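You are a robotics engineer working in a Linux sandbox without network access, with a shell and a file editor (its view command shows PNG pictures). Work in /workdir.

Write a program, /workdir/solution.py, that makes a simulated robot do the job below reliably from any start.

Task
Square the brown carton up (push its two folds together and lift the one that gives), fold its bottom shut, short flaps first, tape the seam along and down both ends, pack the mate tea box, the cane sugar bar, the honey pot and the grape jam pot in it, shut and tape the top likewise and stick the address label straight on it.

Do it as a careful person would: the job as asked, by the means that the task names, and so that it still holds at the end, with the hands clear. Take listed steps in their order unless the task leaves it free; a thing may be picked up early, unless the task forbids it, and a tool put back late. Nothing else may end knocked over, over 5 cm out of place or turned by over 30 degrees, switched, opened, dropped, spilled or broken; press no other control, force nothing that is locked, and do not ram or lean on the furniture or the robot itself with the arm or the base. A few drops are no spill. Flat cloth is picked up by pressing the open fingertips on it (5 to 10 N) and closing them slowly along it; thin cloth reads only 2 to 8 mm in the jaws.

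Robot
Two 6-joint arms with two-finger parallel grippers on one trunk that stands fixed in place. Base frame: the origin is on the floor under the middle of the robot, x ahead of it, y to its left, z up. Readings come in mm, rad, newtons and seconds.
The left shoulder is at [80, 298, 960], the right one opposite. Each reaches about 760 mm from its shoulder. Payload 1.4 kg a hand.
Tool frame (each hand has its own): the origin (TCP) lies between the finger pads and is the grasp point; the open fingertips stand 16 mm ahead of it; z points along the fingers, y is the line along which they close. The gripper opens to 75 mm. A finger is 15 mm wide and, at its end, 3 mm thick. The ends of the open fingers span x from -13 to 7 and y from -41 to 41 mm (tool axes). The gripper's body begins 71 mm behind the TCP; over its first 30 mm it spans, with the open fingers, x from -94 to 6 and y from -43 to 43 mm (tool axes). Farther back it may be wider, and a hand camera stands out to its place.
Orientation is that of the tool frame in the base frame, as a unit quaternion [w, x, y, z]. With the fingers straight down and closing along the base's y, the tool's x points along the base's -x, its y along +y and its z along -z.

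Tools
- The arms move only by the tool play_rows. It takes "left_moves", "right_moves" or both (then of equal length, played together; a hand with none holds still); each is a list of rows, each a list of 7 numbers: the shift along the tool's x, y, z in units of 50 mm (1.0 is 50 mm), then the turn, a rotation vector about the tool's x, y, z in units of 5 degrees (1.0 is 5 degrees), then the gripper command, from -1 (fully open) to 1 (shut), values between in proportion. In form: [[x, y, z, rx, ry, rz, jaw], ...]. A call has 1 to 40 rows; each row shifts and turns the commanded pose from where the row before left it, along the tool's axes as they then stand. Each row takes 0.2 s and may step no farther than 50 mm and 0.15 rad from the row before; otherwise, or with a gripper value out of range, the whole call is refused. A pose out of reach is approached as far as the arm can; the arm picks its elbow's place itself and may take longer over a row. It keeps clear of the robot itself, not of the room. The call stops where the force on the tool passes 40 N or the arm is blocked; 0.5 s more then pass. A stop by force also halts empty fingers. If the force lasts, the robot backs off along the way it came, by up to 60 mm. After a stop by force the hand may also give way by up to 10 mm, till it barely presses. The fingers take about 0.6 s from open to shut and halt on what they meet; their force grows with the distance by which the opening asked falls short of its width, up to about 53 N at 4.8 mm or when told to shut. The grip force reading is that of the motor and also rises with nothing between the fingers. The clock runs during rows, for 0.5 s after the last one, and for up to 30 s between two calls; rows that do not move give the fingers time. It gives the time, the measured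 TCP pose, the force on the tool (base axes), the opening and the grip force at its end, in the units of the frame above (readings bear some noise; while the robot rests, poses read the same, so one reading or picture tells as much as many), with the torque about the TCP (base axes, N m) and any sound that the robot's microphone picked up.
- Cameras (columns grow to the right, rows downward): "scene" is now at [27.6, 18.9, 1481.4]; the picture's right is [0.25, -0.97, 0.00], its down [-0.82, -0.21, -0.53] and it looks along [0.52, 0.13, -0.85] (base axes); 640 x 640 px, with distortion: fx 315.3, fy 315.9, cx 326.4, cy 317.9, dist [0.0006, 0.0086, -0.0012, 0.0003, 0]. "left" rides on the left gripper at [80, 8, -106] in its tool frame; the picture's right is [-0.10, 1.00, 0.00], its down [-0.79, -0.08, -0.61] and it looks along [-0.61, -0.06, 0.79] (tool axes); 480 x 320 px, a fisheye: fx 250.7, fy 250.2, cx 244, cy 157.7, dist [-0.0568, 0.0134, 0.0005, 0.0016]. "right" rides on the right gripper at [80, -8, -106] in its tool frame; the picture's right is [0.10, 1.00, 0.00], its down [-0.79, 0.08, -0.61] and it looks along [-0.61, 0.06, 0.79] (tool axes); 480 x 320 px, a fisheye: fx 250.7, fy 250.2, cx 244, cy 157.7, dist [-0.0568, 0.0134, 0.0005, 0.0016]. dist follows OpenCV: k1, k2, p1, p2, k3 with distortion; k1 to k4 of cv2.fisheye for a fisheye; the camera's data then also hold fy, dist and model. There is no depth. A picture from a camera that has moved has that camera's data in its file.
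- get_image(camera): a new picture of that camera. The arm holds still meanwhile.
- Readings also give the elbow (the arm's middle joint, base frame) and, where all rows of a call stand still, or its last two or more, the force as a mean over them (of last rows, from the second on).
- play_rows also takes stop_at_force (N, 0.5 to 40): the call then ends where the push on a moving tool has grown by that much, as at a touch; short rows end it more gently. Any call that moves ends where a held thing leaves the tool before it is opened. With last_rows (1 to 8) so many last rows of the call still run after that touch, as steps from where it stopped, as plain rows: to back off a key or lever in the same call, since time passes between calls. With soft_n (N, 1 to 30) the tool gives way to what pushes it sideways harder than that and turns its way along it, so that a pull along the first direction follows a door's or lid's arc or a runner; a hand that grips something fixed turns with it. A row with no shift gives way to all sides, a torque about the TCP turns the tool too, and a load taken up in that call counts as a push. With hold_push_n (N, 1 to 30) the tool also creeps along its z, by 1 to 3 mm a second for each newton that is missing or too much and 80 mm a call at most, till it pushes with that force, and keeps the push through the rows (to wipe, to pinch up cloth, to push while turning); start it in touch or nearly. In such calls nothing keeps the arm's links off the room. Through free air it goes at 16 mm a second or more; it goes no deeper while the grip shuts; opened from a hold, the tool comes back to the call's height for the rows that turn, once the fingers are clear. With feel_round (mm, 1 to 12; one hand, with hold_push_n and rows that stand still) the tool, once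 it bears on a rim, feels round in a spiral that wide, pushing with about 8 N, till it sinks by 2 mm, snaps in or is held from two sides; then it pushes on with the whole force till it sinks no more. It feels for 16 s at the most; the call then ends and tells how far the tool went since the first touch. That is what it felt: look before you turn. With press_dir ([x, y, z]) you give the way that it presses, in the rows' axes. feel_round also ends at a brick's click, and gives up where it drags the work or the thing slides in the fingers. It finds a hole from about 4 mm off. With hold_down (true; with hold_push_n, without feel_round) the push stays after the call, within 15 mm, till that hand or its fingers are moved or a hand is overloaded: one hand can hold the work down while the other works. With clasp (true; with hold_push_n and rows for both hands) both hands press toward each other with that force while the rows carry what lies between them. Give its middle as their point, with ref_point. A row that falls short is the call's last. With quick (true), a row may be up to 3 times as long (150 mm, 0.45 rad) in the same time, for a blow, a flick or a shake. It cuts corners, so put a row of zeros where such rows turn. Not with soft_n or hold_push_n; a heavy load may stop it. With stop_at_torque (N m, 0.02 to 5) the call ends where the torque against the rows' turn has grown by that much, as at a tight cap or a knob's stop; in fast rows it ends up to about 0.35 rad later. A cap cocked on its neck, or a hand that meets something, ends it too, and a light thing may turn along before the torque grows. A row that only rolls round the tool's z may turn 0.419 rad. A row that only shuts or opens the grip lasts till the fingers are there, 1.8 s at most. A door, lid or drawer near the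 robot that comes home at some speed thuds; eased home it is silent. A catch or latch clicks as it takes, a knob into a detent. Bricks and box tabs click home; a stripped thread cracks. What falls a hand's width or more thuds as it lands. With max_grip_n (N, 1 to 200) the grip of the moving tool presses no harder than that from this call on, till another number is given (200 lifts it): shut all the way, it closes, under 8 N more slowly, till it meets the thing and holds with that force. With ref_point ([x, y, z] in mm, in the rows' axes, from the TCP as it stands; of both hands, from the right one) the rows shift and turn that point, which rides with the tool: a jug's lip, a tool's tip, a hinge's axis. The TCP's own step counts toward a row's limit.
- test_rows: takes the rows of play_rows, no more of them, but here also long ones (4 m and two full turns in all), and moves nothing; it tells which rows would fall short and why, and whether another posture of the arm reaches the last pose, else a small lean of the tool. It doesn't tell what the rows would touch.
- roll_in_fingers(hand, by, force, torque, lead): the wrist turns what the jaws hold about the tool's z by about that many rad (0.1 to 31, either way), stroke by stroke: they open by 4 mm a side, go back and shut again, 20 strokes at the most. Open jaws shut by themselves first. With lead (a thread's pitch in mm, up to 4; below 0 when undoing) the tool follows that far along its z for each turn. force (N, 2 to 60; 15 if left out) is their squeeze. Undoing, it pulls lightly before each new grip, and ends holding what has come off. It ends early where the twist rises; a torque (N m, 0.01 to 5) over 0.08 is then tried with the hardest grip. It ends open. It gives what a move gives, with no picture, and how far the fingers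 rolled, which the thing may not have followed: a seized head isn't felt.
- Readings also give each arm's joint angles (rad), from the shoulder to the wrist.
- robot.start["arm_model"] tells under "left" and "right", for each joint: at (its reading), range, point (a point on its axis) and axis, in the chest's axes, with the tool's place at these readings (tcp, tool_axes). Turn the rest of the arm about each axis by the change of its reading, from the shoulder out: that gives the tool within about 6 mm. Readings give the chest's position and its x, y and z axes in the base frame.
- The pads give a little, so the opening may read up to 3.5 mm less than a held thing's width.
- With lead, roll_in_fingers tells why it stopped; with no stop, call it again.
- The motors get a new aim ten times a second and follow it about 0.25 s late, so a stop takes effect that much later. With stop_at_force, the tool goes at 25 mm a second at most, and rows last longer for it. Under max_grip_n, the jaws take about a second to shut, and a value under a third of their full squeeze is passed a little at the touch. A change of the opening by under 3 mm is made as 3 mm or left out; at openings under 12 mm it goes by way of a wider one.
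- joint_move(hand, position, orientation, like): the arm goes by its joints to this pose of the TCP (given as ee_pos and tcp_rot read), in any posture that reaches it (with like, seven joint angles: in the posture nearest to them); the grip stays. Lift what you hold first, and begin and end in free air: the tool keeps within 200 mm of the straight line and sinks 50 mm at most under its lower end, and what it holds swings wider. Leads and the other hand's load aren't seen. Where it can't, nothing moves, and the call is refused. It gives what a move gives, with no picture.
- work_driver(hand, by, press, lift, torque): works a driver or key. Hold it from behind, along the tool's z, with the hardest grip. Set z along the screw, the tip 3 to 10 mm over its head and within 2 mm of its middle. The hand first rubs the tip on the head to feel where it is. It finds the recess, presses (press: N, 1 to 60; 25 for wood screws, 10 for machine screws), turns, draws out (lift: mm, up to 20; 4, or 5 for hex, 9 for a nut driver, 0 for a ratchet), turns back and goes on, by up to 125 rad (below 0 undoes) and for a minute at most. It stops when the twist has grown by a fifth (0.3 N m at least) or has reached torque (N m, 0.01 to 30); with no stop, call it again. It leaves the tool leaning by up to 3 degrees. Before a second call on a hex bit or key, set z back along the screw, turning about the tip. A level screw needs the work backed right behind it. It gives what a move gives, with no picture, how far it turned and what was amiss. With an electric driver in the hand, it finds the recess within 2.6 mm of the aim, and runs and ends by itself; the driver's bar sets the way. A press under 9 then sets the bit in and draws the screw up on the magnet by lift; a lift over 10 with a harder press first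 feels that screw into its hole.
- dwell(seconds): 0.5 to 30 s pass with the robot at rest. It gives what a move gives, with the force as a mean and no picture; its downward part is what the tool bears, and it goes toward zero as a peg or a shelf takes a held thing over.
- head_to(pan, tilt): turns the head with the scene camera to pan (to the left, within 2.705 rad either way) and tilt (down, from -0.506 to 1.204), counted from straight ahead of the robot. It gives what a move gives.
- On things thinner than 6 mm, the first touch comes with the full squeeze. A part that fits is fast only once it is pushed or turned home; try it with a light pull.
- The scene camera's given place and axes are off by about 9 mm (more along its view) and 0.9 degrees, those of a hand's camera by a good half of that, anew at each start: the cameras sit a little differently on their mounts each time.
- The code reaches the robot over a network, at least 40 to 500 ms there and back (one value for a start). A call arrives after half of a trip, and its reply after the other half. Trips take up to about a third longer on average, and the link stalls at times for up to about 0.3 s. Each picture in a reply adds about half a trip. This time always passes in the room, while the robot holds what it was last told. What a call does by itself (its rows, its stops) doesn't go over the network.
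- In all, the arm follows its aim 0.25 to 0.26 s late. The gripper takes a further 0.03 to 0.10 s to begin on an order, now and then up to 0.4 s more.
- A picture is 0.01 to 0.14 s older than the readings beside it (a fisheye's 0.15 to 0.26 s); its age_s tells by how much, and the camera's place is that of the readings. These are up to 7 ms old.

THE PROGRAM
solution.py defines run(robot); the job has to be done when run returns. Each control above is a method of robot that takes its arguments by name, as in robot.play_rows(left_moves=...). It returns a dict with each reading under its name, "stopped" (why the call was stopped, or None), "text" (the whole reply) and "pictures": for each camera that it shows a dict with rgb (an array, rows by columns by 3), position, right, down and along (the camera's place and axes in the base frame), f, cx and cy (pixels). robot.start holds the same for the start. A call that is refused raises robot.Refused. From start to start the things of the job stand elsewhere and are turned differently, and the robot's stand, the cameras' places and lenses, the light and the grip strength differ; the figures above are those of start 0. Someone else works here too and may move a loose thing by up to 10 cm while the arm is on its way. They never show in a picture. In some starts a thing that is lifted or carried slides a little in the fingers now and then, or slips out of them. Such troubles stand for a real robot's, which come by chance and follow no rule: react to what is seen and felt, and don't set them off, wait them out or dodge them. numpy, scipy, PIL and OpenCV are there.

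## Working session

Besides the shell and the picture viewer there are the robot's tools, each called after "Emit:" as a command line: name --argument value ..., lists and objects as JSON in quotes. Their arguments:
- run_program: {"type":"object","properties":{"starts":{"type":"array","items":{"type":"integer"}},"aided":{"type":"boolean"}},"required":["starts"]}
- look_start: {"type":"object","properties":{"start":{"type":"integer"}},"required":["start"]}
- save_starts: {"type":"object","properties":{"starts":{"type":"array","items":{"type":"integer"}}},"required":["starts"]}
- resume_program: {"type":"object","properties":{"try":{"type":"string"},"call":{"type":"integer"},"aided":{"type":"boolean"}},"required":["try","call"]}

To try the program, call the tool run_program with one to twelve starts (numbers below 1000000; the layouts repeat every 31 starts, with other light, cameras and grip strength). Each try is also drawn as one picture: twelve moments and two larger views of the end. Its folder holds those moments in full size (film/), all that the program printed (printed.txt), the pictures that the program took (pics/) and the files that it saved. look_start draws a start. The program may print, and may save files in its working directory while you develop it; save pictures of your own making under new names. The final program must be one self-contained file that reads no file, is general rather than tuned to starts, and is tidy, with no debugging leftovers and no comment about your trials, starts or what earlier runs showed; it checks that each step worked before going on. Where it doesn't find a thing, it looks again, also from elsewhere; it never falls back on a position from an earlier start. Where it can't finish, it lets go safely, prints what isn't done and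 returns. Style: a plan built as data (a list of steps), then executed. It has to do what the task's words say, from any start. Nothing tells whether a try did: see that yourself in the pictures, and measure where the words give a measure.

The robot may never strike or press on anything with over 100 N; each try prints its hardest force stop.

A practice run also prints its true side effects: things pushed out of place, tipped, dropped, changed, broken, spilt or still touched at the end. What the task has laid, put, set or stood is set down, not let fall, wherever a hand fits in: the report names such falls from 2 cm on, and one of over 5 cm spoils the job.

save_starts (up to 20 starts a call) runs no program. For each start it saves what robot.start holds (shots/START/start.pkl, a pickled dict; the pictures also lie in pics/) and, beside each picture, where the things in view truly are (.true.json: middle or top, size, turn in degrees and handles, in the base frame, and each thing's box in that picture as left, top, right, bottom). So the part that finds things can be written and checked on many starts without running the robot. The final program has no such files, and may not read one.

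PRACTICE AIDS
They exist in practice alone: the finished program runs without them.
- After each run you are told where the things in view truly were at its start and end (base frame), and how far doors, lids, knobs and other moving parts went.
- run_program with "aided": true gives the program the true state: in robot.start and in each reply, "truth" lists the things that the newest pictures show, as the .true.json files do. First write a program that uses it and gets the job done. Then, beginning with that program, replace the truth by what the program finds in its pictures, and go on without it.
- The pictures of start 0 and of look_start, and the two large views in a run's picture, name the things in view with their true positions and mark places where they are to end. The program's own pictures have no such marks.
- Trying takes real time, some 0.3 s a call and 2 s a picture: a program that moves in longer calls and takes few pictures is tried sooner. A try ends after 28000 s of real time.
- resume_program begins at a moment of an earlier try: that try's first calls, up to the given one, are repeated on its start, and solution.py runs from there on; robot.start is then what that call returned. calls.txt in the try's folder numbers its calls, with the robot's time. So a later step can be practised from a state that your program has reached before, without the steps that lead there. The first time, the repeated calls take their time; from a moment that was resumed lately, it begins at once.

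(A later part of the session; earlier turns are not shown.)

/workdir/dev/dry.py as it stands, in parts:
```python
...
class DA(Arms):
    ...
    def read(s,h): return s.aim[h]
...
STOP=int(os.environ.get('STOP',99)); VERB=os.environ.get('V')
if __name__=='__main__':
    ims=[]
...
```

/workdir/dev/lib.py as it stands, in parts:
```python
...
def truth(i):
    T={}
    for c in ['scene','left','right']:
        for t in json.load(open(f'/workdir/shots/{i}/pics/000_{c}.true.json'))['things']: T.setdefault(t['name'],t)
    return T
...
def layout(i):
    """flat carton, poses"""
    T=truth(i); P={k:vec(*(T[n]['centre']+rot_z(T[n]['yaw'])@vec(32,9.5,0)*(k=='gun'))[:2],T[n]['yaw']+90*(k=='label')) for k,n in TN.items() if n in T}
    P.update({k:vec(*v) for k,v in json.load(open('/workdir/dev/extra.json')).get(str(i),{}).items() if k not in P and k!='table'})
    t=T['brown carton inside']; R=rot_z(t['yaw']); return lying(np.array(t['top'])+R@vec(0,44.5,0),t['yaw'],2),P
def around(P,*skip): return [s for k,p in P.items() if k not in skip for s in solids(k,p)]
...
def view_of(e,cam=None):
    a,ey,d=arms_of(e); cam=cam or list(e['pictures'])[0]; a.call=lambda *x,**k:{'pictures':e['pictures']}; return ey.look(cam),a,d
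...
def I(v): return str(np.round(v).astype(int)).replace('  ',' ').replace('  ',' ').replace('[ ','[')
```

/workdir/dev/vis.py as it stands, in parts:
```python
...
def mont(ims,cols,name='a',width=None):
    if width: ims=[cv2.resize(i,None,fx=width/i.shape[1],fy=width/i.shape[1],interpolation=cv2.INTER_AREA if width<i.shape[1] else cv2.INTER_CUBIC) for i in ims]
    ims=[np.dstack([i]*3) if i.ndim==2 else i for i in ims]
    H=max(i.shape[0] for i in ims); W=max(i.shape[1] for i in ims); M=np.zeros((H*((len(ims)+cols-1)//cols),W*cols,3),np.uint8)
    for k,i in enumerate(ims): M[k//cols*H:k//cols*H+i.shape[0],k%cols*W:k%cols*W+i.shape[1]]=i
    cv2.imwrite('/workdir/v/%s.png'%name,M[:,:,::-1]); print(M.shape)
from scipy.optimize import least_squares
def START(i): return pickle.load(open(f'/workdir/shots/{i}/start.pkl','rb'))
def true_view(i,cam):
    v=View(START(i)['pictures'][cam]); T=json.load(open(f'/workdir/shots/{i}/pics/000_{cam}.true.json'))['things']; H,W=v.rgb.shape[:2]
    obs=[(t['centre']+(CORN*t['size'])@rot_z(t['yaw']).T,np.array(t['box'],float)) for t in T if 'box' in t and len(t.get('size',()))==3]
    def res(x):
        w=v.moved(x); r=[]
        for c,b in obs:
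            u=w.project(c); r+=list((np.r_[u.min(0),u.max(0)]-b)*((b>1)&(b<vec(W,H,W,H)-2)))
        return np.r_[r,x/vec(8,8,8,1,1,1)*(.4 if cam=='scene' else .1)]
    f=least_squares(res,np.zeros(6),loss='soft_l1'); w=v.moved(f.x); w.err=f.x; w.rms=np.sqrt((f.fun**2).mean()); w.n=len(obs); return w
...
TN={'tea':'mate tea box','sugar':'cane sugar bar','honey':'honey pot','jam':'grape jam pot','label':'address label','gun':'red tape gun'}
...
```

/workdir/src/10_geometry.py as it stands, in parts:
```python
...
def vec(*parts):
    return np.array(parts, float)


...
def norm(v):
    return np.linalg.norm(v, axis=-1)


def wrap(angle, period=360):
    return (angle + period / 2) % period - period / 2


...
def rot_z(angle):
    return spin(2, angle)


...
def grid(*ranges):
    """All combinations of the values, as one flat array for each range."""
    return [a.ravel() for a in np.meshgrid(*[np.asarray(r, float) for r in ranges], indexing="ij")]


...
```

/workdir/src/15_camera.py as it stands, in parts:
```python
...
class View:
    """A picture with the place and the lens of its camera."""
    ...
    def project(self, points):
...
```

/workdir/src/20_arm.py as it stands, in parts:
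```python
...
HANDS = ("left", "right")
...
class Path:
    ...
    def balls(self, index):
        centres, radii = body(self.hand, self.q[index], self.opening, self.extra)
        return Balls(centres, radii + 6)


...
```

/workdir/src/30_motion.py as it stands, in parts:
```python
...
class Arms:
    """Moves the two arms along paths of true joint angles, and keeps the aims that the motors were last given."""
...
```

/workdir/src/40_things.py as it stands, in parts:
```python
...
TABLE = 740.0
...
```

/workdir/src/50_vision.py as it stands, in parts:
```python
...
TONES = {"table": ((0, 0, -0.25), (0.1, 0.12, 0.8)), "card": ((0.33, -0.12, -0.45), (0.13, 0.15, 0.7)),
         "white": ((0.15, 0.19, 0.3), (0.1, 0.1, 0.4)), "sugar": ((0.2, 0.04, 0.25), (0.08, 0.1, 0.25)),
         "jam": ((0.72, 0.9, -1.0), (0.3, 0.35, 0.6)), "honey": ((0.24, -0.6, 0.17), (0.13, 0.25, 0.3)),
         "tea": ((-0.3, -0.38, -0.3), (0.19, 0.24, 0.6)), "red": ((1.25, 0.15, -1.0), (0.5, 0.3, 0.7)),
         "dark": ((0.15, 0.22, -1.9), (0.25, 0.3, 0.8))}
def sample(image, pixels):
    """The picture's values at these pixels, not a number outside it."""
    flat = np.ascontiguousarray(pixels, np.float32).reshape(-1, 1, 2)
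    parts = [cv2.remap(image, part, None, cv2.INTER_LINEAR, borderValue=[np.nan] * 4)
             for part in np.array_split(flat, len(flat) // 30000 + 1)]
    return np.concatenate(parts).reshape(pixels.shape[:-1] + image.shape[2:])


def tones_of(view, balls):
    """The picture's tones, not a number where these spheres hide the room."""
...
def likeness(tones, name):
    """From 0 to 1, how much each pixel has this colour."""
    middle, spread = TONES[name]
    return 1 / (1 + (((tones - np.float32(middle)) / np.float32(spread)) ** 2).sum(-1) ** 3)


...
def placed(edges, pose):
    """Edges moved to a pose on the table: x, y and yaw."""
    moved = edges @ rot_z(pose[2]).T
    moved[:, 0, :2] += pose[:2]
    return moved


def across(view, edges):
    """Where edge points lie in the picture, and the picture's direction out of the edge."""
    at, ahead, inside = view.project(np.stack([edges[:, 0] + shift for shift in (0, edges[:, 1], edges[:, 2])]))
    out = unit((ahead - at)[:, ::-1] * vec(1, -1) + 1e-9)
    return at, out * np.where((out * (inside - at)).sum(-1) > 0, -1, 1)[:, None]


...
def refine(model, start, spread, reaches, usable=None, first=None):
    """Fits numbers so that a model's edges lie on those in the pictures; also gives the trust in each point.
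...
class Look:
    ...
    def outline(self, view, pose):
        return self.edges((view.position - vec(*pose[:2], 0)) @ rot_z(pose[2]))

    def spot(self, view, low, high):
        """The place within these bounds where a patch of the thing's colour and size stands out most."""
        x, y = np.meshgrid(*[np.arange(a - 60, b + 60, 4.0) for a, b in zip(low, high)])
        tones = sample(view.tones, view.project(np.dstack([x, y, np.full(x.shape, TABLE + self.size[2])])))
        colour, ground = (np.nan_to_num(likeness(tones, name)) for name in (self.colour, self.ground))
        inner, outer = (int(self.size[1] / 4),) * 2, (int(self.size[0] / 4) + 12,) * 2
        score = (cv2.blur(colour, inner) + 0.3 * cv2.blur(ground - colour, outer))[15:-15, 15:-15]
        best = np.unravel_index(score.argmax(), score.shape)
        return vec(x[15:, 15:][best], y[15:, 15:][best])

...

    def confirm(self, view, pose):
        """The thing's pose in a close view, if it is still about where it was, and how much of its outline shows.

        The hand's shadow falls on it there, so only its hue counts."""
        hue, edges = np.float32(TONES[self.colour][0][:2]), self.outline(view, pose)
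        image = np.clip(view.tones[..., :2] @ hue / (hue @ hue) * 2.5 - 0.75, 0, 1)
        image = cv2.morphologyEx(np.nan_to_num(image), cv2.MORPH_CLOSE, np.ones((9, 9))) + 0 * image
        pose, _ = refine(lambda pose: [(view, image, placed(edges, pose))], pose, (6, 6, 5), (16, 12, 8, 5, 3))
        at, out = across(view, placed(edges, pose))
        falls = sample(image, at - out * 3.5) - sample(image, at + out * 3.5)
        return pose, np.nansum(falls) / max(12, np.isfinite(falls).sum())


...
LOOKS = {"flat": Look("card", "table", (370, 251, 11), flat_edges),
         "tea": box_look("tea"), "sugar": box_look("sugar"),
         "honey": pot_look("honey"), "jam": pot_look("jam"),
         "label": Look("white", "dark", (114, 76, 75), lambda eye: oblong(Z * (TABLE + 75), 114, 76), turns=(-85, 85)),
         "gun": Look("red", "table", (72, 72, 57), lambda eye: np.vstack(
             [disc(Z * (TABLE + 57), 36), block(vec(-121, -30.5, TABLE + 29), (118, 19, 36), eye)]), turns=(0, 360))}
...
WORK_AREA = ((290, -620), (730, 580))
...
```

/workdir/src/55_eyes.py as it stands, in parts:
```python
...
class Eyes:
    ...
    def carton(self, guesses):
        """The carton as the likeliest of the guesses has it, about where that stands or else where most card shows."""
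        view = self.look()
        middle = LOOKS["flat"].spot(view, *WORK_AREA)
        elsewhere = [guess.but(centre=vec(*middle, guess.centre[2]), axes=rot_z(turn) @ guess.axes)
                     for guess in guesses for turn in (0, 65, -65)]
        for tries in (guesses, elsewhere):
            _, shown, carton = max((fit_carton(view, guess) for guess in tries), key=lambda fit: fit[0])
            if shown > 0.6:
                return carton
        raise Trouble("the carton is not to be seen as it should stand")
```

View /workdir/v/a.png

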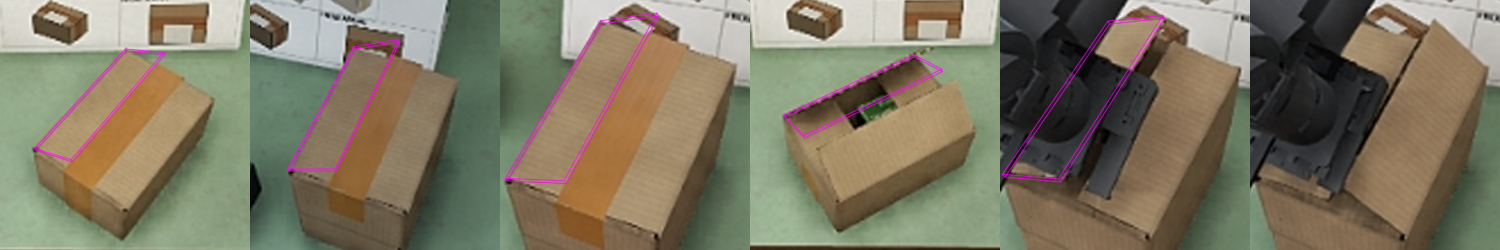

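```bash
cd /workdir; cat src/74*; sed -n '/#303 GRIP/,/#337 TROUBLE/p' runs/103_start13/out.txt | cut -c1-75 > /tmp/a; sed -n '/#373 GRIP/,/#414/p' runs/103_start13/out.txt | cut -c1-75 | paste /tmp/a - | sed 's/  */ /g; s/roll//g' | head -40
```

```text
# ---------------------------------------------------------------- steps with the tape gun

HOLDING = ((44, 1, 75), (38, 2.5, 75), (31, 4.5, 71), (23, 7.5, 64), (14, 11, 57), (5, 14, 52), (2, 15, 52))

def take_gun(job, grip):
    arms = job.arms
    path = gun_path(grip, job.poses["gun"], job.everything("gun"))
    sound((path.strain,), "take the tape gun")
    arms.begin({"right": path.q[0]}, job.everything(), 56)
    arms.play({"right": path.q[1:]}, 12)
    arms.settle({"right": path.q[-1]}, 2.5)
    arms.grip(0, "right")
    if not grip.is_held(arms.opening("right")):
        raise Trouble("the fingers missed the tape gun")
    arms.load["right"], job.gun_home = grip, job.poses["gun"] if job.gun_home is None else job.gun_home
    arms.play({"right": path.q[1::-1]}, 12)


def lay_gun(job, pose):
    arms, grip = job.arms, job.arms.load["right"]
    path = gun_path(grip, pose, job.everything())
    arms.begin({"right": path.q[0]}, job.everything())
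    arms.play({"right": [path.q[1], backed("right", path.q[2], -Z * 2)]}, 8)
    job.poses["gun"], arms.load["right"] = pose, None
    arms.play({"right": path.q[2]}, 6)
    arms.relax("right")
    arms.grip(56, "right")
    arms.play({"right": path.q[1::-1]}, 15)


def move_gun(job, goal):
    """Carries the lying gun to a pose, unless it lies about there."""
    def is_there():
        pose = job.locate("gun")
        return norm(pose[:2] - goal[:2]) < 25 and abs(wrap(pose[2] - goal[2])) < 12

    if not is_there():
        take_gun(job, CARRYING_GRIP)
        lay_gun(job, goal)
        if not is_there():
            raise Trouble("the tape gun does not lie as it should")


def turn_gun(job):
    """Lays the gun out of the way, and so that the hand can take it the way round that taping needs."""
    pose, = sound(regrip_pose(job.poses["gun"], job.everything("gun")[1:]), "turn the tape gun")
    move_gun(job, pose)
    job.gun_ready = pose


def put_gun_aside(job):
    if job.arms.load["right"]:
        lay_gun(job, job.gun_ready)


def put_gun_back(job):
    move_gun(job, job.gun_home)


def turn_for_taping(job):
    job.carton = job.carton.facing()
    if taping_paths(job.carton, FLOOR + job.around())[0] > 5:
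        slide_to(job, *sound(taping_place(job.carton, job.around()), "tape the carton"))


def ready_gun(job):
    if effort([gun_path(TAPING_GRIP, job.locate("gun"), job.everything("gun"))]) > 10:
        turn_gun(job)
    take_gun(job, TAPING_GRIP)


def pressing(carton, q, down, along=0.0, aside=0.0):
    """The command under which the left hand bears on the carton's top, as far as its soft wrist can."""
    inward = unit((carton.centre - place_of("left", q)) * vec(1, 1, 0))
    command = loaded("left", q, (inward / 5 - Z) * down + carton.axes @ vec(along, aside, 0))
    return q + (command - q) * min(1, 100 / norm(place_of("left", command) - place_of("left", q)))


def hold_shut(job):
    """The left hand straddles the seam and presses both long flaps flat; gives its posture.

    The steeper flap shoves the hand aside and so gets steeper still, and therefore the hand is steered against that."""
    arms = job.arms
    for _ in range(3):
        carton = job.carton
        _, across, _ = sound(taping_paths(carton, FLOOR + job.around()), "tape the seam")
        arms.begin({"left": across.q[0]}, job.everything(), min(FULL_OPENING, max(52, carton.seam_gap() + 24)))
        arms.play({"left": across.q[1]}, 12)
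        arms.settle({"left": across.q[1]})
        arms.play({"left": across.q[2]}, 8)
        bias = np.clip((carton.upper[2] - carton.upper[3]) / 5, -3, 3)
        for high, force, opening in HOLDING:
            q = backed("left", across.q[3], carton.axes @ vec(0, bias, high - 2))
            off = (arms.tip("left") - carton.centre) @ carton.axes[:, 1] - bias
            arms.asked["left"] = min(arms.asked["left"], opening)
            arms.play({"left": pressing(carton, q, force, aside=np.clip(-0.2 * off, -0.5 - force / 6, 0.5 + force / 6))}, 6)
        job.carton = job.eyes.carton([carton.folded(dict.fromkeys(range(4), 86))]).folded({0: 90, 1: 90})
        off = (arms.tip("left") - job.carton.centre) @ job.carton.axes
        if min(job.carton.upper[2:]) > 70 and abs(off[1]) < 19 and off[2] < TOP + 10:
            return backed("left", across.q[3], job.carton.place(HOLD_PLACE, off[1], TOP + 2) - place_of("left", across.q[3]))
        arms.relax("left")
        arms.shift({"left": Z * 80})
        job.look_at_carton()
    raise Trouble("the long flaps would not stay under the hand")


class Roller:
    """Rolls the gun over the carton, while the left hand may hold that against a share of the push."""

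    def __init__(self, arms, carton):
        self.arms, self.carton, self.hold = arms, carton, None
        self.x = self.z = self.fed_at = None
        self.cut = False

    def to(self, x, z, pitch, push=vec(0, 0, 0)):
        arms, carton, grip = self.arms, self.carton, self.arms.load["right"]
        q = inverse("right", carton.place(x, 0, z), gun_axes(carton, pitch) @ grip.axes, grip.at)[0]
        paths = {"right": loaded("right", q, carton.axes @ push, grip.at)}
        if self.hold:
            posture, down, share = self.hold
            paths["left"] = pressing(carton, posture, down, -push[0] * share)
        arms.play(paths, 7)
        self.x, y, self.z = (arms.tip("right", grip.at) - carton.centre) @ carton.axes
        sounds = arms.sounds()
        self.fed_at, self.cut = self.x if "rip" in sounds else self.fed_at, self.cut or "snap" in sounds
        if norm(vec(self.x - x, y, self.z - z)) > 28:
            raise Trouble("the roller left its track")
        if self.cut and (self.x > -END or self.z > TOP - TAIL + 14):
            raise Trouble("the tape tore")

    def along_top(self, x, pitch):
        self.to(x, self.z, pitch, -Z * 9 - X)
        if self.fed_at - self.x > 70:
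            raise Trouble("the tape does not stick to the top")


def sight_gun(job, posture):
    """Holds the gun upright over the carton and finds how it truly sits in the hand."""
    arms = job.arms
    arms.travel("right", posture, job.everything())
    grip, arms.load["right"] = arms.load["right"], None
    view, arms.load["right"] = job.eyes.look(), grip
    seen, shown = fit_grip(view, *arms.pose("right"), grip)
    if shown > 0.2:
        arms.load["right"] = seen


def tape_seam(job):
    """Lays one strip up the far end of the carton, along its seam and down its near end, and cuts it off."""
    arms = job.arms
    hold = hold_shut(job)
    carton = job.carton = job.carton.folded(dict.fromkeys(range(4), 90))
    stroke, _, beside = sound(taping_paths(carton, FLOOR + job.around()), "tape the seam")
    pitches, along, roller = stroke.pitches, carton.axes[:, 0], Roller(arms, carton)
    sight_gun(job, stroke.q[0])
    arms.play({"right": stroke.q[1]}, 12)
    arms.sounds()
    roller.to(END + ROLLER - 4, TOP - TAIL, pitches[2], -X / 2)
    roller.hold = hold, 15, 1
    for force in (3, 6):
        roller.to(roller.x, TOP - TAIL, pitches[2], -X * force)
    for z in np.linspace(TOP - TAIL, TOP - 12, 4)[1:]:
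        roller.to(roller.x, z, pitches[2], Z - X * 6)
    if roller.fed_at is None:
        raise Trouble("the tape did not take hold")
    edge = roller.x - 5
    roller.to(edge + 5, TOP + 1, pitches[3], -X * 1.5)
    roller.to(edge, TOP + ROLLER + 4, pitches[3] - 3, -X)
    roller.to(edge - 16, TOP + ROLLER - 2, pitches[4], -X - Z)
    roller.to(edge - 18, TOP + ROLLER - 4, pitches[4], -X / 2 - Z * 2.5)
    for x in (edge - 20, 75, 52, 30):
        roller.along_top(x, pitches[5])
    roller.hold = None
    arms.relax("left")
    arms.shift({"left": Z * 60 - along * 40})
    arms.park("left", job.everything())
    for x in (5, -20, -45, -70):
        roller.along_top(x, np.interp(x, (-END + 10, -40, 40), pitches[7:4:-1]))
    arms.travel("left", beside.q[0], job.everything(), 0)
    arms.play({"left": [beside.q[1], pressing(carton, beside.q[1], 6)]}, 8)
    roller.hold = beside.q[1], 13, 0.5
    roller.to(-END + 14, roller.z, pitches[7], -Z * 6 - X)
    roller.to(-END - 4, roller.z + 2, pitches[8], -X - Z)
    roller.to(-END - ROLLER - 6, roller.z - 4, pitches[8], -X)
    roller.to(-END - ROLLER + 2, TOP - 16, pitches[9], -Z)
    for z, force in zip(np.linspace(TOP - 16, TOP - TAIL, 4), (4, 6, 6, 6)):
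        roller.to(roller.x, z, pitches[9], X * force - Z)
    for pitch in np.arange(pitches[9] + 8, pitches[10] + 17, 6):
        roller.to(roller.x, TOP - TAIL, pitch, X * 6 - Z)
        if roller.cut:
            break
    else:
        raise Trouble("the tape was not cut")
    roller.to(roller.x - 14, TOP - TAIL, pitch)
    arms.relax(*HANDS)
    arms.shift({"left": Z * 50, "right": Z * 15 - along * 25})
    arms.travel("right", stroke.q[-1], job.everything())
    if min(job.look_at_carton().upper[2:]) < 68:
        raise Trouble("the tape does not keep the flaps shut")
    job.carton = job.carton.folded(dict.fromkeys(range(4), 90))


def note_bottom_taped(job):
    """From here on the carton's upper end is the one that is still open."""
    job.carton = job.carton.half_round(0)
#303 GRIP 0.68 [ 6.3 -0.6 -1.9] [ 0.1 -0.6 -0.3]	#373 GRIP 0.56 [ 5.5 -0.6 -1.1] [ 0. -1.1 -0.3]
#305  [122 6 86] [127 1 5] [-1 0 1] 	#375  [122 6 86] [128 1 7] [-1 0 1] 
#306  [127 6 86] [125 1 8] [-3 0 1] lag47	#376  [128 6 86] [126 1 9] [-3 0 1] lag45
#307  [125 6 86] [122 2 8] [-6 0 0] rip lag35	#377  [126 6 86] [121 1 7] [-6 0 0] rip lag38
#308  [122 18 86] [122 -1 15] [-6 0 2] rip lag35	#378  [121 18 86] [121 0 16] [-6 -1 2] rip lag38
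#309  [122 30 86] [122 -1 26] [-7 0 2] lag35	#379  [121 30 86] [121 1 28] [-6 -1 2] lag38
#310  [122 42 86] [122 -1 38] [-7 0 2] rip lag35	#380  [121 42 86] [121 1 40] [-6 0 2] rip lag38
#311  [122 56 86] [122 0 55] [-2 0 0] lag56	#381  [121 56 86] [119 2 57] [-2 0 1] lag54
#312  [117 70 83] [106 2 66] [0 -1 1] lag59	#382  [116 70 83] [104 2 68] [0 0 1] lag56
#313  [101 64 80] [89 2 64] [0 0 -1] lag59	#383  [100 64 80] [88 5 64] [0 -1 -1] lag56
#314  [99 62 80] [91 3 63] [0 0 -2] rip lag62	#384  [98 62 80] [91 5 63] [0 -1 -2] rip lag59
#315  [97 63 80] [85 0 60] [-1 0 -8] lag59	#385  [96 63 80] [87 1 61] [-1 -1 -8] lag56
#316  [75 60 80] [71 0 60] [-1 0 -9] lag59	#386  [75 61 80] [69 0 61] [-1 0 -9] rip lag56
#317  [52 60 80] [48 0 61] [-1 0 -9] rip lag59	#387  [52 61 80] [49 0 62] [-1 0 -9] rip lag56
#318  [30 61 80] [27 0 61] [-1 0 -9] rip lag59	#388  [30 62 80] [26 1 62] [-1 0 -9] rip lag56
#322  [5 61 67] [1 3 62] [-1 0 -9] rip 	#392  [5 62 67] [0 2 62] [-1 0 -9] rip 
#323  [-20 62 58] [-22 1 62] [-1 0 -9] rip 	#393  [-20 62 58] [-25 2 62] [-1 0 -10] rip, rip 
#324  [-45 62 49] [-45 1 62] [-1 -1 -9] rip, rip 	#394  [-45 62 49] [-47 1 62] [-1 0 -10] rip 
#325  [-70 62 44] [-70 0 62] [-1 0 -9] rip 	#395  [-70 62 44] [-72 2 62] [-1 0 -9] rip 
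#328  [-100 62 38] [-102 4 64] [-2 -1 -5] rip lag60	#398  [-100 62 38] [-101 2 64] [-1 0 -5] rip lag58
#329  [-118 66 35] [-127 5 60] [-1 -2 1] lag59	#399  [-118 66 35] [-127 4 58] [-1 -2 2] lag58
#330  [-132 56 35] [-140 8 59] [-1 -1 2] lag59	#400  [-132 54 35] [-140 8 58] [0 0 0] lag58
#331  [-124 38 35] [-125 -1 36] [-1 -1 1] lag61	#401  [-124 38 35] [-125 -1 35] [-1 0 0] lag61
#332  [-125 38 35] [-121 -3 35] [3 -1 1] rip lag73	#402  [-125 38 35] [-121 -5 34] [3 0 1] lag72
#333  [-121 28 35] [-117 -5 27] [6 1 -1] lag79	#403  [-121 28 35] [-119 -3 25] [5 0 0] rip lag78
#334  [-117 17 35] [-117 -1 16] [6 1 -1] lag79	#404  [-119 17 35] [-119 -3 14] [6 0 0] rip lag77
#335  [-117 6 35] [-117 -1 6] [6 1 -1] rip lag79	#405  [-119 6 35] [-120 -3 4] [6 0 0] lag77
#336  [-117 6 43] [-116 -2 2] [6 0 -1] lag79	#406  [-120 6 43] [-118 -4 -1] [5 -1 0] lag78
#337  [-116 6 49] [-113 -4 1] [5 0 0] snap lag80	#407  [-118 6 49] [-115 -5 -1] [6 0 -1] snap lag78
#337 TROUBLE tape the bottom: the tape tore [('succeeds', 2564), ('tape_sea	#408  [-129 6 49] [-130 2 5] [-1 -1 1] lag61
	#414 LOOK 169/0.97 C[455 -25 868] yaw -22 up [ 0 0 57] corner 88 U[40 80 8
```

```bash
cd /workdir/dev; ls; ls ../shots | wc -l; cat > fset.py <<'EOF'
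from vis import *
import os,sys
from multiprocessing import Pool
class R0: pass
def sview(i):
    r=R0(); r.start=START(i); a=Arms(r); v=View(r.start['pictures']['scene']); v.tones=tones_of(v,[a.balls(h) for h in HANDS]); v.camera='scene'; return v
def seen(v,P,k):
    if k not in P: return False
    L=LOOKS[k]; u=sample(v.tones,v.project(placed(L.outline(v,P[k]),P[k])[:,0])); return np.isfinite(u).mean()>.9
def tposes(i):
    T=truth(i); return {k:vec(*(T[n]['centre']+rot_z(T[n]['yaw'])@vec(28,9.5,0)*(k=='gun'))[:2],T[n]['yaw']+90*(k=='label')) for k,n in TN.items() if n in T}
ALL=sorted(int(d) for d in os.listdir('/workdir/shots') if d.isdigit())
if __name__=='__main__':
    rows={k:[] for k in ('label','sugar','tea','honey','jam','gun')}; ims=[]
    for i in ALL:
        v=sview(i); P=tposes(i); ims.append(v.rgb[120:420,100:540]); cv2.putText(ims[-1],str(i),(3,24),0,1,(255,255,0),2)
        for k in rows:
            if seen(v,P,k):
                L=LOOKS[k]; g=np.column_stack(grid(np.linspace(-.3,.3,7)*L.size[0],np.linspace(-.3,.3,7)*L.size[1],[0]))@rot_z(P[k][2]).T+vec(*P[k][:2],TABLE+L.size[2])
                t=sample(v.tones,v.project(g)); t=t[np.argsort(t[:,2])[22:44]] if k in('label','sugar') else t
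                rows[k].append(np.r_[i,np.nanmedian(t,0)*100,np.median(sample(v.rgb.astype(np.float32),v.project(g)).max(-1))])
    for k,r in rows.items():
        r=np.array(r); print(k,len(r),'min',I(r.min(0)[1:]),'med',I(np.median(r,0)[1:]),'max',I(r.max(0)[1:]),'TONE',TONES[LOOKS[k].colour])
        if k in('label','sugar'): print('  ',' '.join(I(x) for x in r[np.argsort(r[:,2])][[0,1,2,3,-4,-3,-2,-1]]))
    mont([ims[ALL.index(i)] for i in ALL[-20:]],5,width=300)
EOF
python3 fset.py
```

```text
_m.py
_r.py
_t.py
_t2.py
all.py
base0.py
bot.py
cache.py
cal.py
cams.py
cset.py
dry.py
ex1.py
ex_fold.py
ex_gun.py
ex_long.py
ex_turn.py
extra.json
fake.py
film.py
gun_true.py
harness.py
kin.py
kin0.py
last.sh
lay.py
lib.py
mk.sh
mkset.py
mont.py
o.sh
oo.sh
res.py
s1.py
seen.json
show.py
sq.py
stiff.py
t.py
t1.py
t2.py
t3.py
t4.py
t5.py
t6.py
t7.py
t8.py
t9.py
top.py
tr.py
vis.py
z.py
51
label 34 min [10 10 16 156] med [16 19 34 226] max [21 25 46 255] TONE ((0.15, 0.19, 0.3), (0.1, 0.1, 0.4))
   [102 13 10 17 253] [14 15 11 18 255] [28 16 13 28 248] [4 17 13 28 245] [5 16 22 35 211] [108 17 24 46 226] [106 16 24 37 196] [118 16 25 38 223]
sugar 35 min [12 0 10 156] med [20 3 21 210] max [25 12 31 253] TONE ((0.2, 0.04, 0.25), (0.08, 0.1, 0.25))
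   [3 20 0 19 213] [102 16 0 12 240] [28 21 0 15 206] [4 20 0 10 198] [8 12 6 20 250] [118 21 6 28 210] [114 21 6 31 223] [103 18 12 15 253]
tea 34 min [-26 -36 -19 98] med [-18 -25 -8 144] max [-13 -15 3 200] TONE ((-0.3, -0.38, -0.3), (0.19, 0.24, 0.6))
honey 32 min [7 -67 -21 137] med [25 -59 19 212] max [35 -9 30 254] TONE ((0.24, -0.6, 0.17), (0.13, 0.25, 0.3))
jam 11 min [23 13 -112 89] med [71 94 -104 113] max [80 101 -78 147] TONE ((0.72, 0.9, -1.0), (0.3, 0.35, 0.6))
gun 7 min [88 -18 -122 121] med [119 11 -108 153] max [133 18 -82 173] TONE ((1.25, 0.15, -1.0), (0.5, 0.3, 0.7))
(820, 1500, 3)
```

View /workdir/v/a.png

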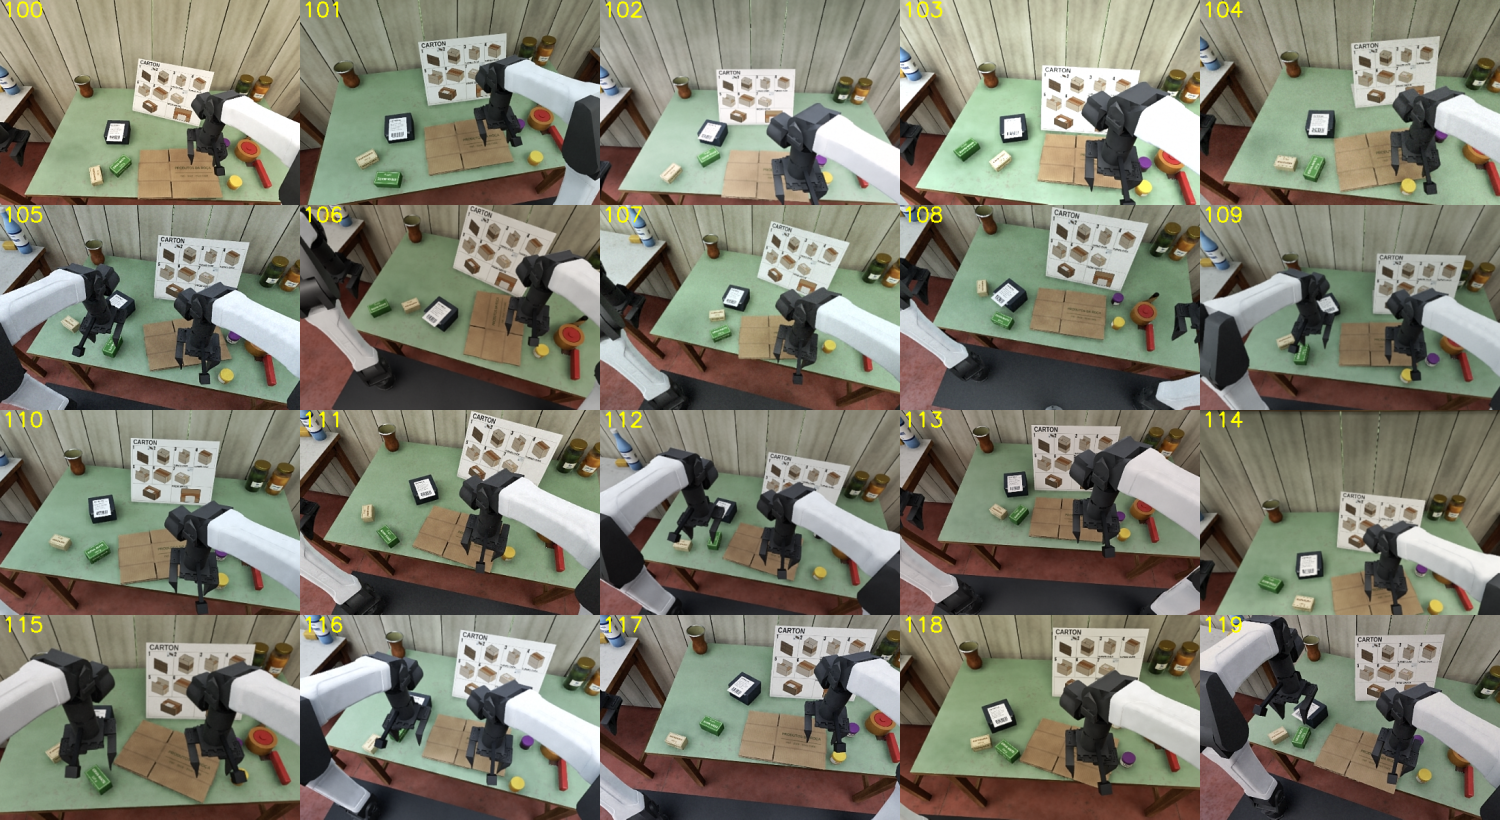

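```bash
cd /workdir; python3 - <<'EOF'
p='src/50_vision.py'; s=open(p).read()
s=s.replace('''"white": ((0.15, 0.19, 0.3), (0.1, 0.1, 0.4)), "sugar": ((0.2, 0.04, 0.25), (0.08, 0.1, 0.25)),''','''"white": ((0.16, 0.17, 0.3), (0.11, 0.13, 0.4)), "sugar": ((0.19, 0.04, 0.2), (0.1, 0.12, 0.28)),''')
old=s[s.index("    def spot(self"):s.index("    def confirm(self")]
new='''    def spots(self, view, low, high):
        """The places within these bounds where a patch of the thing's colour and size stands out most, and how much."""
        x, y = np.meshgrid(*[np.arange(a - 60, b + 60, 4.0) for a, b in zip(low, high)])
        tones = sample(view.tones, view.project(np.dstack([x, y, np.full(x.shape, TABLE + self.size[2])])))
        colour, ground = (np.nan_to_num(likeness(tones, name)) for name in (self.colour, self.ground))
        inner, outer = int(self.size[1] / 4), int(self.size[0] / 4) + 12
        excess = np.maximum(0, cv2.blur(colour, (outer, outer)) - self.size[0] * self.size[1] / (4 * outer) ** 2)
        apart = np.clip((cv2.blur(ground, (outer, outer)) - 2 * excess) / 0.2, 0, 1)
        score, x, y = (image[15:-15, 15:-15] for image in (cv2.blur(colour, (inner, inner)) * apart, x, y))
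        spots = []
        while len(spots) < 3 and (not spots or score.max() > max(0.15, spots[0][1] / 2)):
            best = np.unravel_index(score.argmax(), score.shape)
            spots.append((vec(x[best], y[best]), score[best]))
            score = score * (np.hypot(x - x[best], y - y[best]) > self.size[1])
        return spots

    def fit(self, view, middle):
        """The thing's pose about this place, and how much of its outline shows there (0 to 1)."""
        image, options = self.image(view), []
        shifts = np.column_stack(grid(*[np.linspace(-1, 1, 15) * (12 + self.size[1] / 6)] * 2, [0]))
        centre = vec(*middle, TABLE + self.size[2])
        moves = view.project(centre + shifts) - view.project(centre)
        for yaw in np.arange(*self.turns, 900 / self.size[0]):
            at, out = across(view, placed(self.outline(view, (*middle, yaw)), (*middle, yaw)))
            fall = sum(sample(image, at - out * d + moves[:, None]) - sample(image, at + out * d + moves[:, None])
                       for d in (1.5, 3.5))
            scores = np.nan_to_num(fall).mean(1)
            options.append((scores.max(), vec(*middle + shifts[scores.argmax(), :2], yaw)))
        pose = max(options, key=lambda option: option[0])[1]
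        edges = self.outline(view, pose)
        pose, trust = refine(lambda pose: [(view, image, placed(edges, pose))], pose, (10, 10, 10), (5, 3, 2))
        return pose, trust.mean()

    def find(self, view, low, high):
        """The thing's likeliest pose within these bounds, and how well it shows there (0 to 1)."""
        fits = [(*self.fit(view, middle), score) for middle, score in self.spots(view, low, high)]
        pose, shown, score = max(fits, key=lambda fit: fit[1] * (0.5 + fit[2]))
        return pose, shown * min(1, score / 0.4)

'''
s=s.replace(old,new); open(p,'w').write(s)
p='src/55_eyes.py'; s=open(p).read()
s=s.replace('middle = LOOKS["flat"].spot(view, *WORK_AREA)','middle = LOOKS["flat"].spots(view, *WORK_AREA)[0][0]'); open(p,'w').write(s)
EOF
cd dev; cat > fset2.py <<'EOF'
from fset import *
def perr(k,p,t): d=p-t; d[2]=wrap(d[2],{'gun':360,'label':360,'honey':.01,'jam':.01}.get(k,180)); return d
def expose(v,gain,balls):
    w=copy.copy(v); w.rgb=np.uint8(np.clip(v.rgb*vec(*gain),0,255)); w.tones=tones_of(w,balls); return w
def one(arg):
    kind,i,gain=arg
    if kind=='shot':
        r=R0(); r.start=START(i); a=Arms(r); v=View(r.start['pictures']['scene']); P=tposes(i); T=truth(i); t=T['brown carton inside'] if 'brown carton inside' in T else None
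    else:
        e=[e for e in RUN(*i) if e['pictures'] and 'scene' in e['pictures']][1]; v,a,d=view_of(e); T=e['T']; t=T.get('inside')
        P={k:vec(*(T[n]['centre']+rot_z(T[n]['yaw'])@vec(28,9.5,0)*(k=='gun'))[:2],T[n]['yaw']+90*(k=='label')) for k,n in TN.items() if n in T}
    if t: P['flat']=vec(*(np.array(t['top'])+rot_z(t['yaw'])@vec(75,44.5,0))[:2],t['yaw'])
    v=expose(v,gain,[a.balls(h) for h in HANDS]); o=[]
    for k in LOOKS:
        pose,sh=LOOKS[k].find(v,*WORK_AREA); vis=seen(v,P,k)
        o.append((i,gain,k,sh,perr(k,pose,P[k]) if k in P else vec(99,99,0),vis))
        if vis and k!='flat':
            w=copy.copy(v); w.tones=v.tones.copy(); m=np.zeros(v.rgb.shape[:2],np.uint8); u=v.project(placed(LOOKS[k].outline(v,P[k]),P[k])[:,0]); cv2.fillConvexPoly(m,cv2.convexHull(u.astype(np.int32)),1)
            w.tones[cv2.dilate(m,np.ones((15,15)))>0]=(0,0,0) if k!='label' else TONES['dark'][0]
            pose,sh=LOOKS[k].find(w,*WORK_AREA); o.append((i,gain,k,sh,vec(99,99,0),False))
    return o
runs=[(103,s) for s in(0,10,13,17,22)]+[(96,s) for s in (0,1,5,10,13,17)]
jobs=[('shot',i,(1,1,1)) for i in ALL]+[('run',i,g) for i in runs for g in((1,1,1),(1.15,1.2,1.3),(1.3,1.2,1.1),(.65,.65,.65))]
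R=[r for o in Pool(2).map(one,jobs) for r in o]
for k in LOOKS:
    r=[x for x in R if x[2]==k]; good=lambda x:norm(x[4][:2])<30 and abs(x[4][2])<10
    print(k,'visible',sum(x[5] for x in r),'low',[(x[0],x[1][0],round(float(x[3]),2)) for x in sorted(r,key=lambda x:x[3]) if x[5] and good(x)][:4],'\n   missed',[(x[0],x[1][0],round(float(x[3]),2),I(x[4])) for x in r if x[5] and not good(x)],'\n   false',[(x[0],x[1][0],round(float(x[3]),2),I(x[4])) for x in sorted(r,key=lambda x:-x[3]) if not x[5] and not good(x)][:3])
EOF
export OMP_NUM_THREADS=1; time python3 fset2.py
```

```text
flat visible 50 low [(29, 1, 0.39), (4, 1, 0.4), (17, 1, 0.44), ((103, 22), 1.15, 0.52)] 
   missed [] 
   false [(19, 1, 0.32, '[25 29 1]'), (11, 1, 0.31, '[-26 102 0]'), (26, 1, 0.28, '[9 144 -1]')]
tea visible 78 low [(113, 1, 0.51), ((96, 5), 1.15, 0.54), ((96, 5), 1.3, 0.54), ((96, 5), 0.65, 0.54)] 
   missed [(111, 1, 0.7, '[-31 -17 2]')] 
   false [(16, 1, 0.29, '[-9 -21 86]'), (19, 1, 0.25, '[-4 -21 81]'), (24, 1, 0.18, '[-5 -41 -3]')]
sugar visible 79 low [(1, 1, 0.59), (21, 1, 0.61), (5, 1, 0.68), (23, 1, 0.69)] 
   missed [(111, 1, 0.86, '[-37 -19 3]'), ((103, 22), 1.15, 0.24, '[180 -667 -47]')] 
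   false [(4, 1, 0.47, '[99 99 0]'), (117, 1, 0.46, '[99 99 0]'), (20, 1, 0.45, '[99 99 0]')]
honey visible 76 low [((103, 17), 1.3, 0.35), ((96, 17), 1.3, 0.36), (15, 1, 0.61), (8, 1, 0.67)] 
   missed [] 
   false [(4, 1, 0.03, '[99 99 0]'), (5, 1, 0.01, '[99 99 0]'), (0, 1, 0.0, '[99 99 0]')]
jam visible 55 low [(21, 1, 0.69), ((96, 5), 0.65, 0.74), (29, 1, 0.74), ((96, 5), 1, 0.74)] 
   missed [] 
   false [(4, 1, 0.0, '[99 99 0]'), (0, 1, 0.0, '[-262 -74 0]'), (2, 1, 0.0, '[99 99 0]')]
label visible 78 low [((103, 22), 1.15, 0.03), ((103, 10), 1.3, 0.1), ((96, 10), 1.3, 0.11), ((96, 17), 1.15, 0.32)] 
   missed [(28, 1, 0.26, '[-198 -890 45]'), (111, 1, 0.93, '[-34 -9 2]')] 
   false [(20, 1, 0.45, '[99 99 0]'), (113, 1, 0.42, '[99 99 0]'), (18, 1, 0.39, '[99 99 0]')]
gun visible 51 low [((96, 5), 1.15, 0.44), ((103, 22), 1, 0.45), ((103, 22), 0.65, 0.45), ((103, 22), 1.3, 0.45)] 
   missed [(4, 1, 0.49, '[6 34 -1]')] 
   false [(13, 1, 0.49, '[99 99 0]'), (7, 1, 0.14, '[-153 -15 149]'), (16, 1, 0.13, '[-153 -22 151]')]
real	2m13.124s
user	3m53.716s
sys	0m2.647s
```

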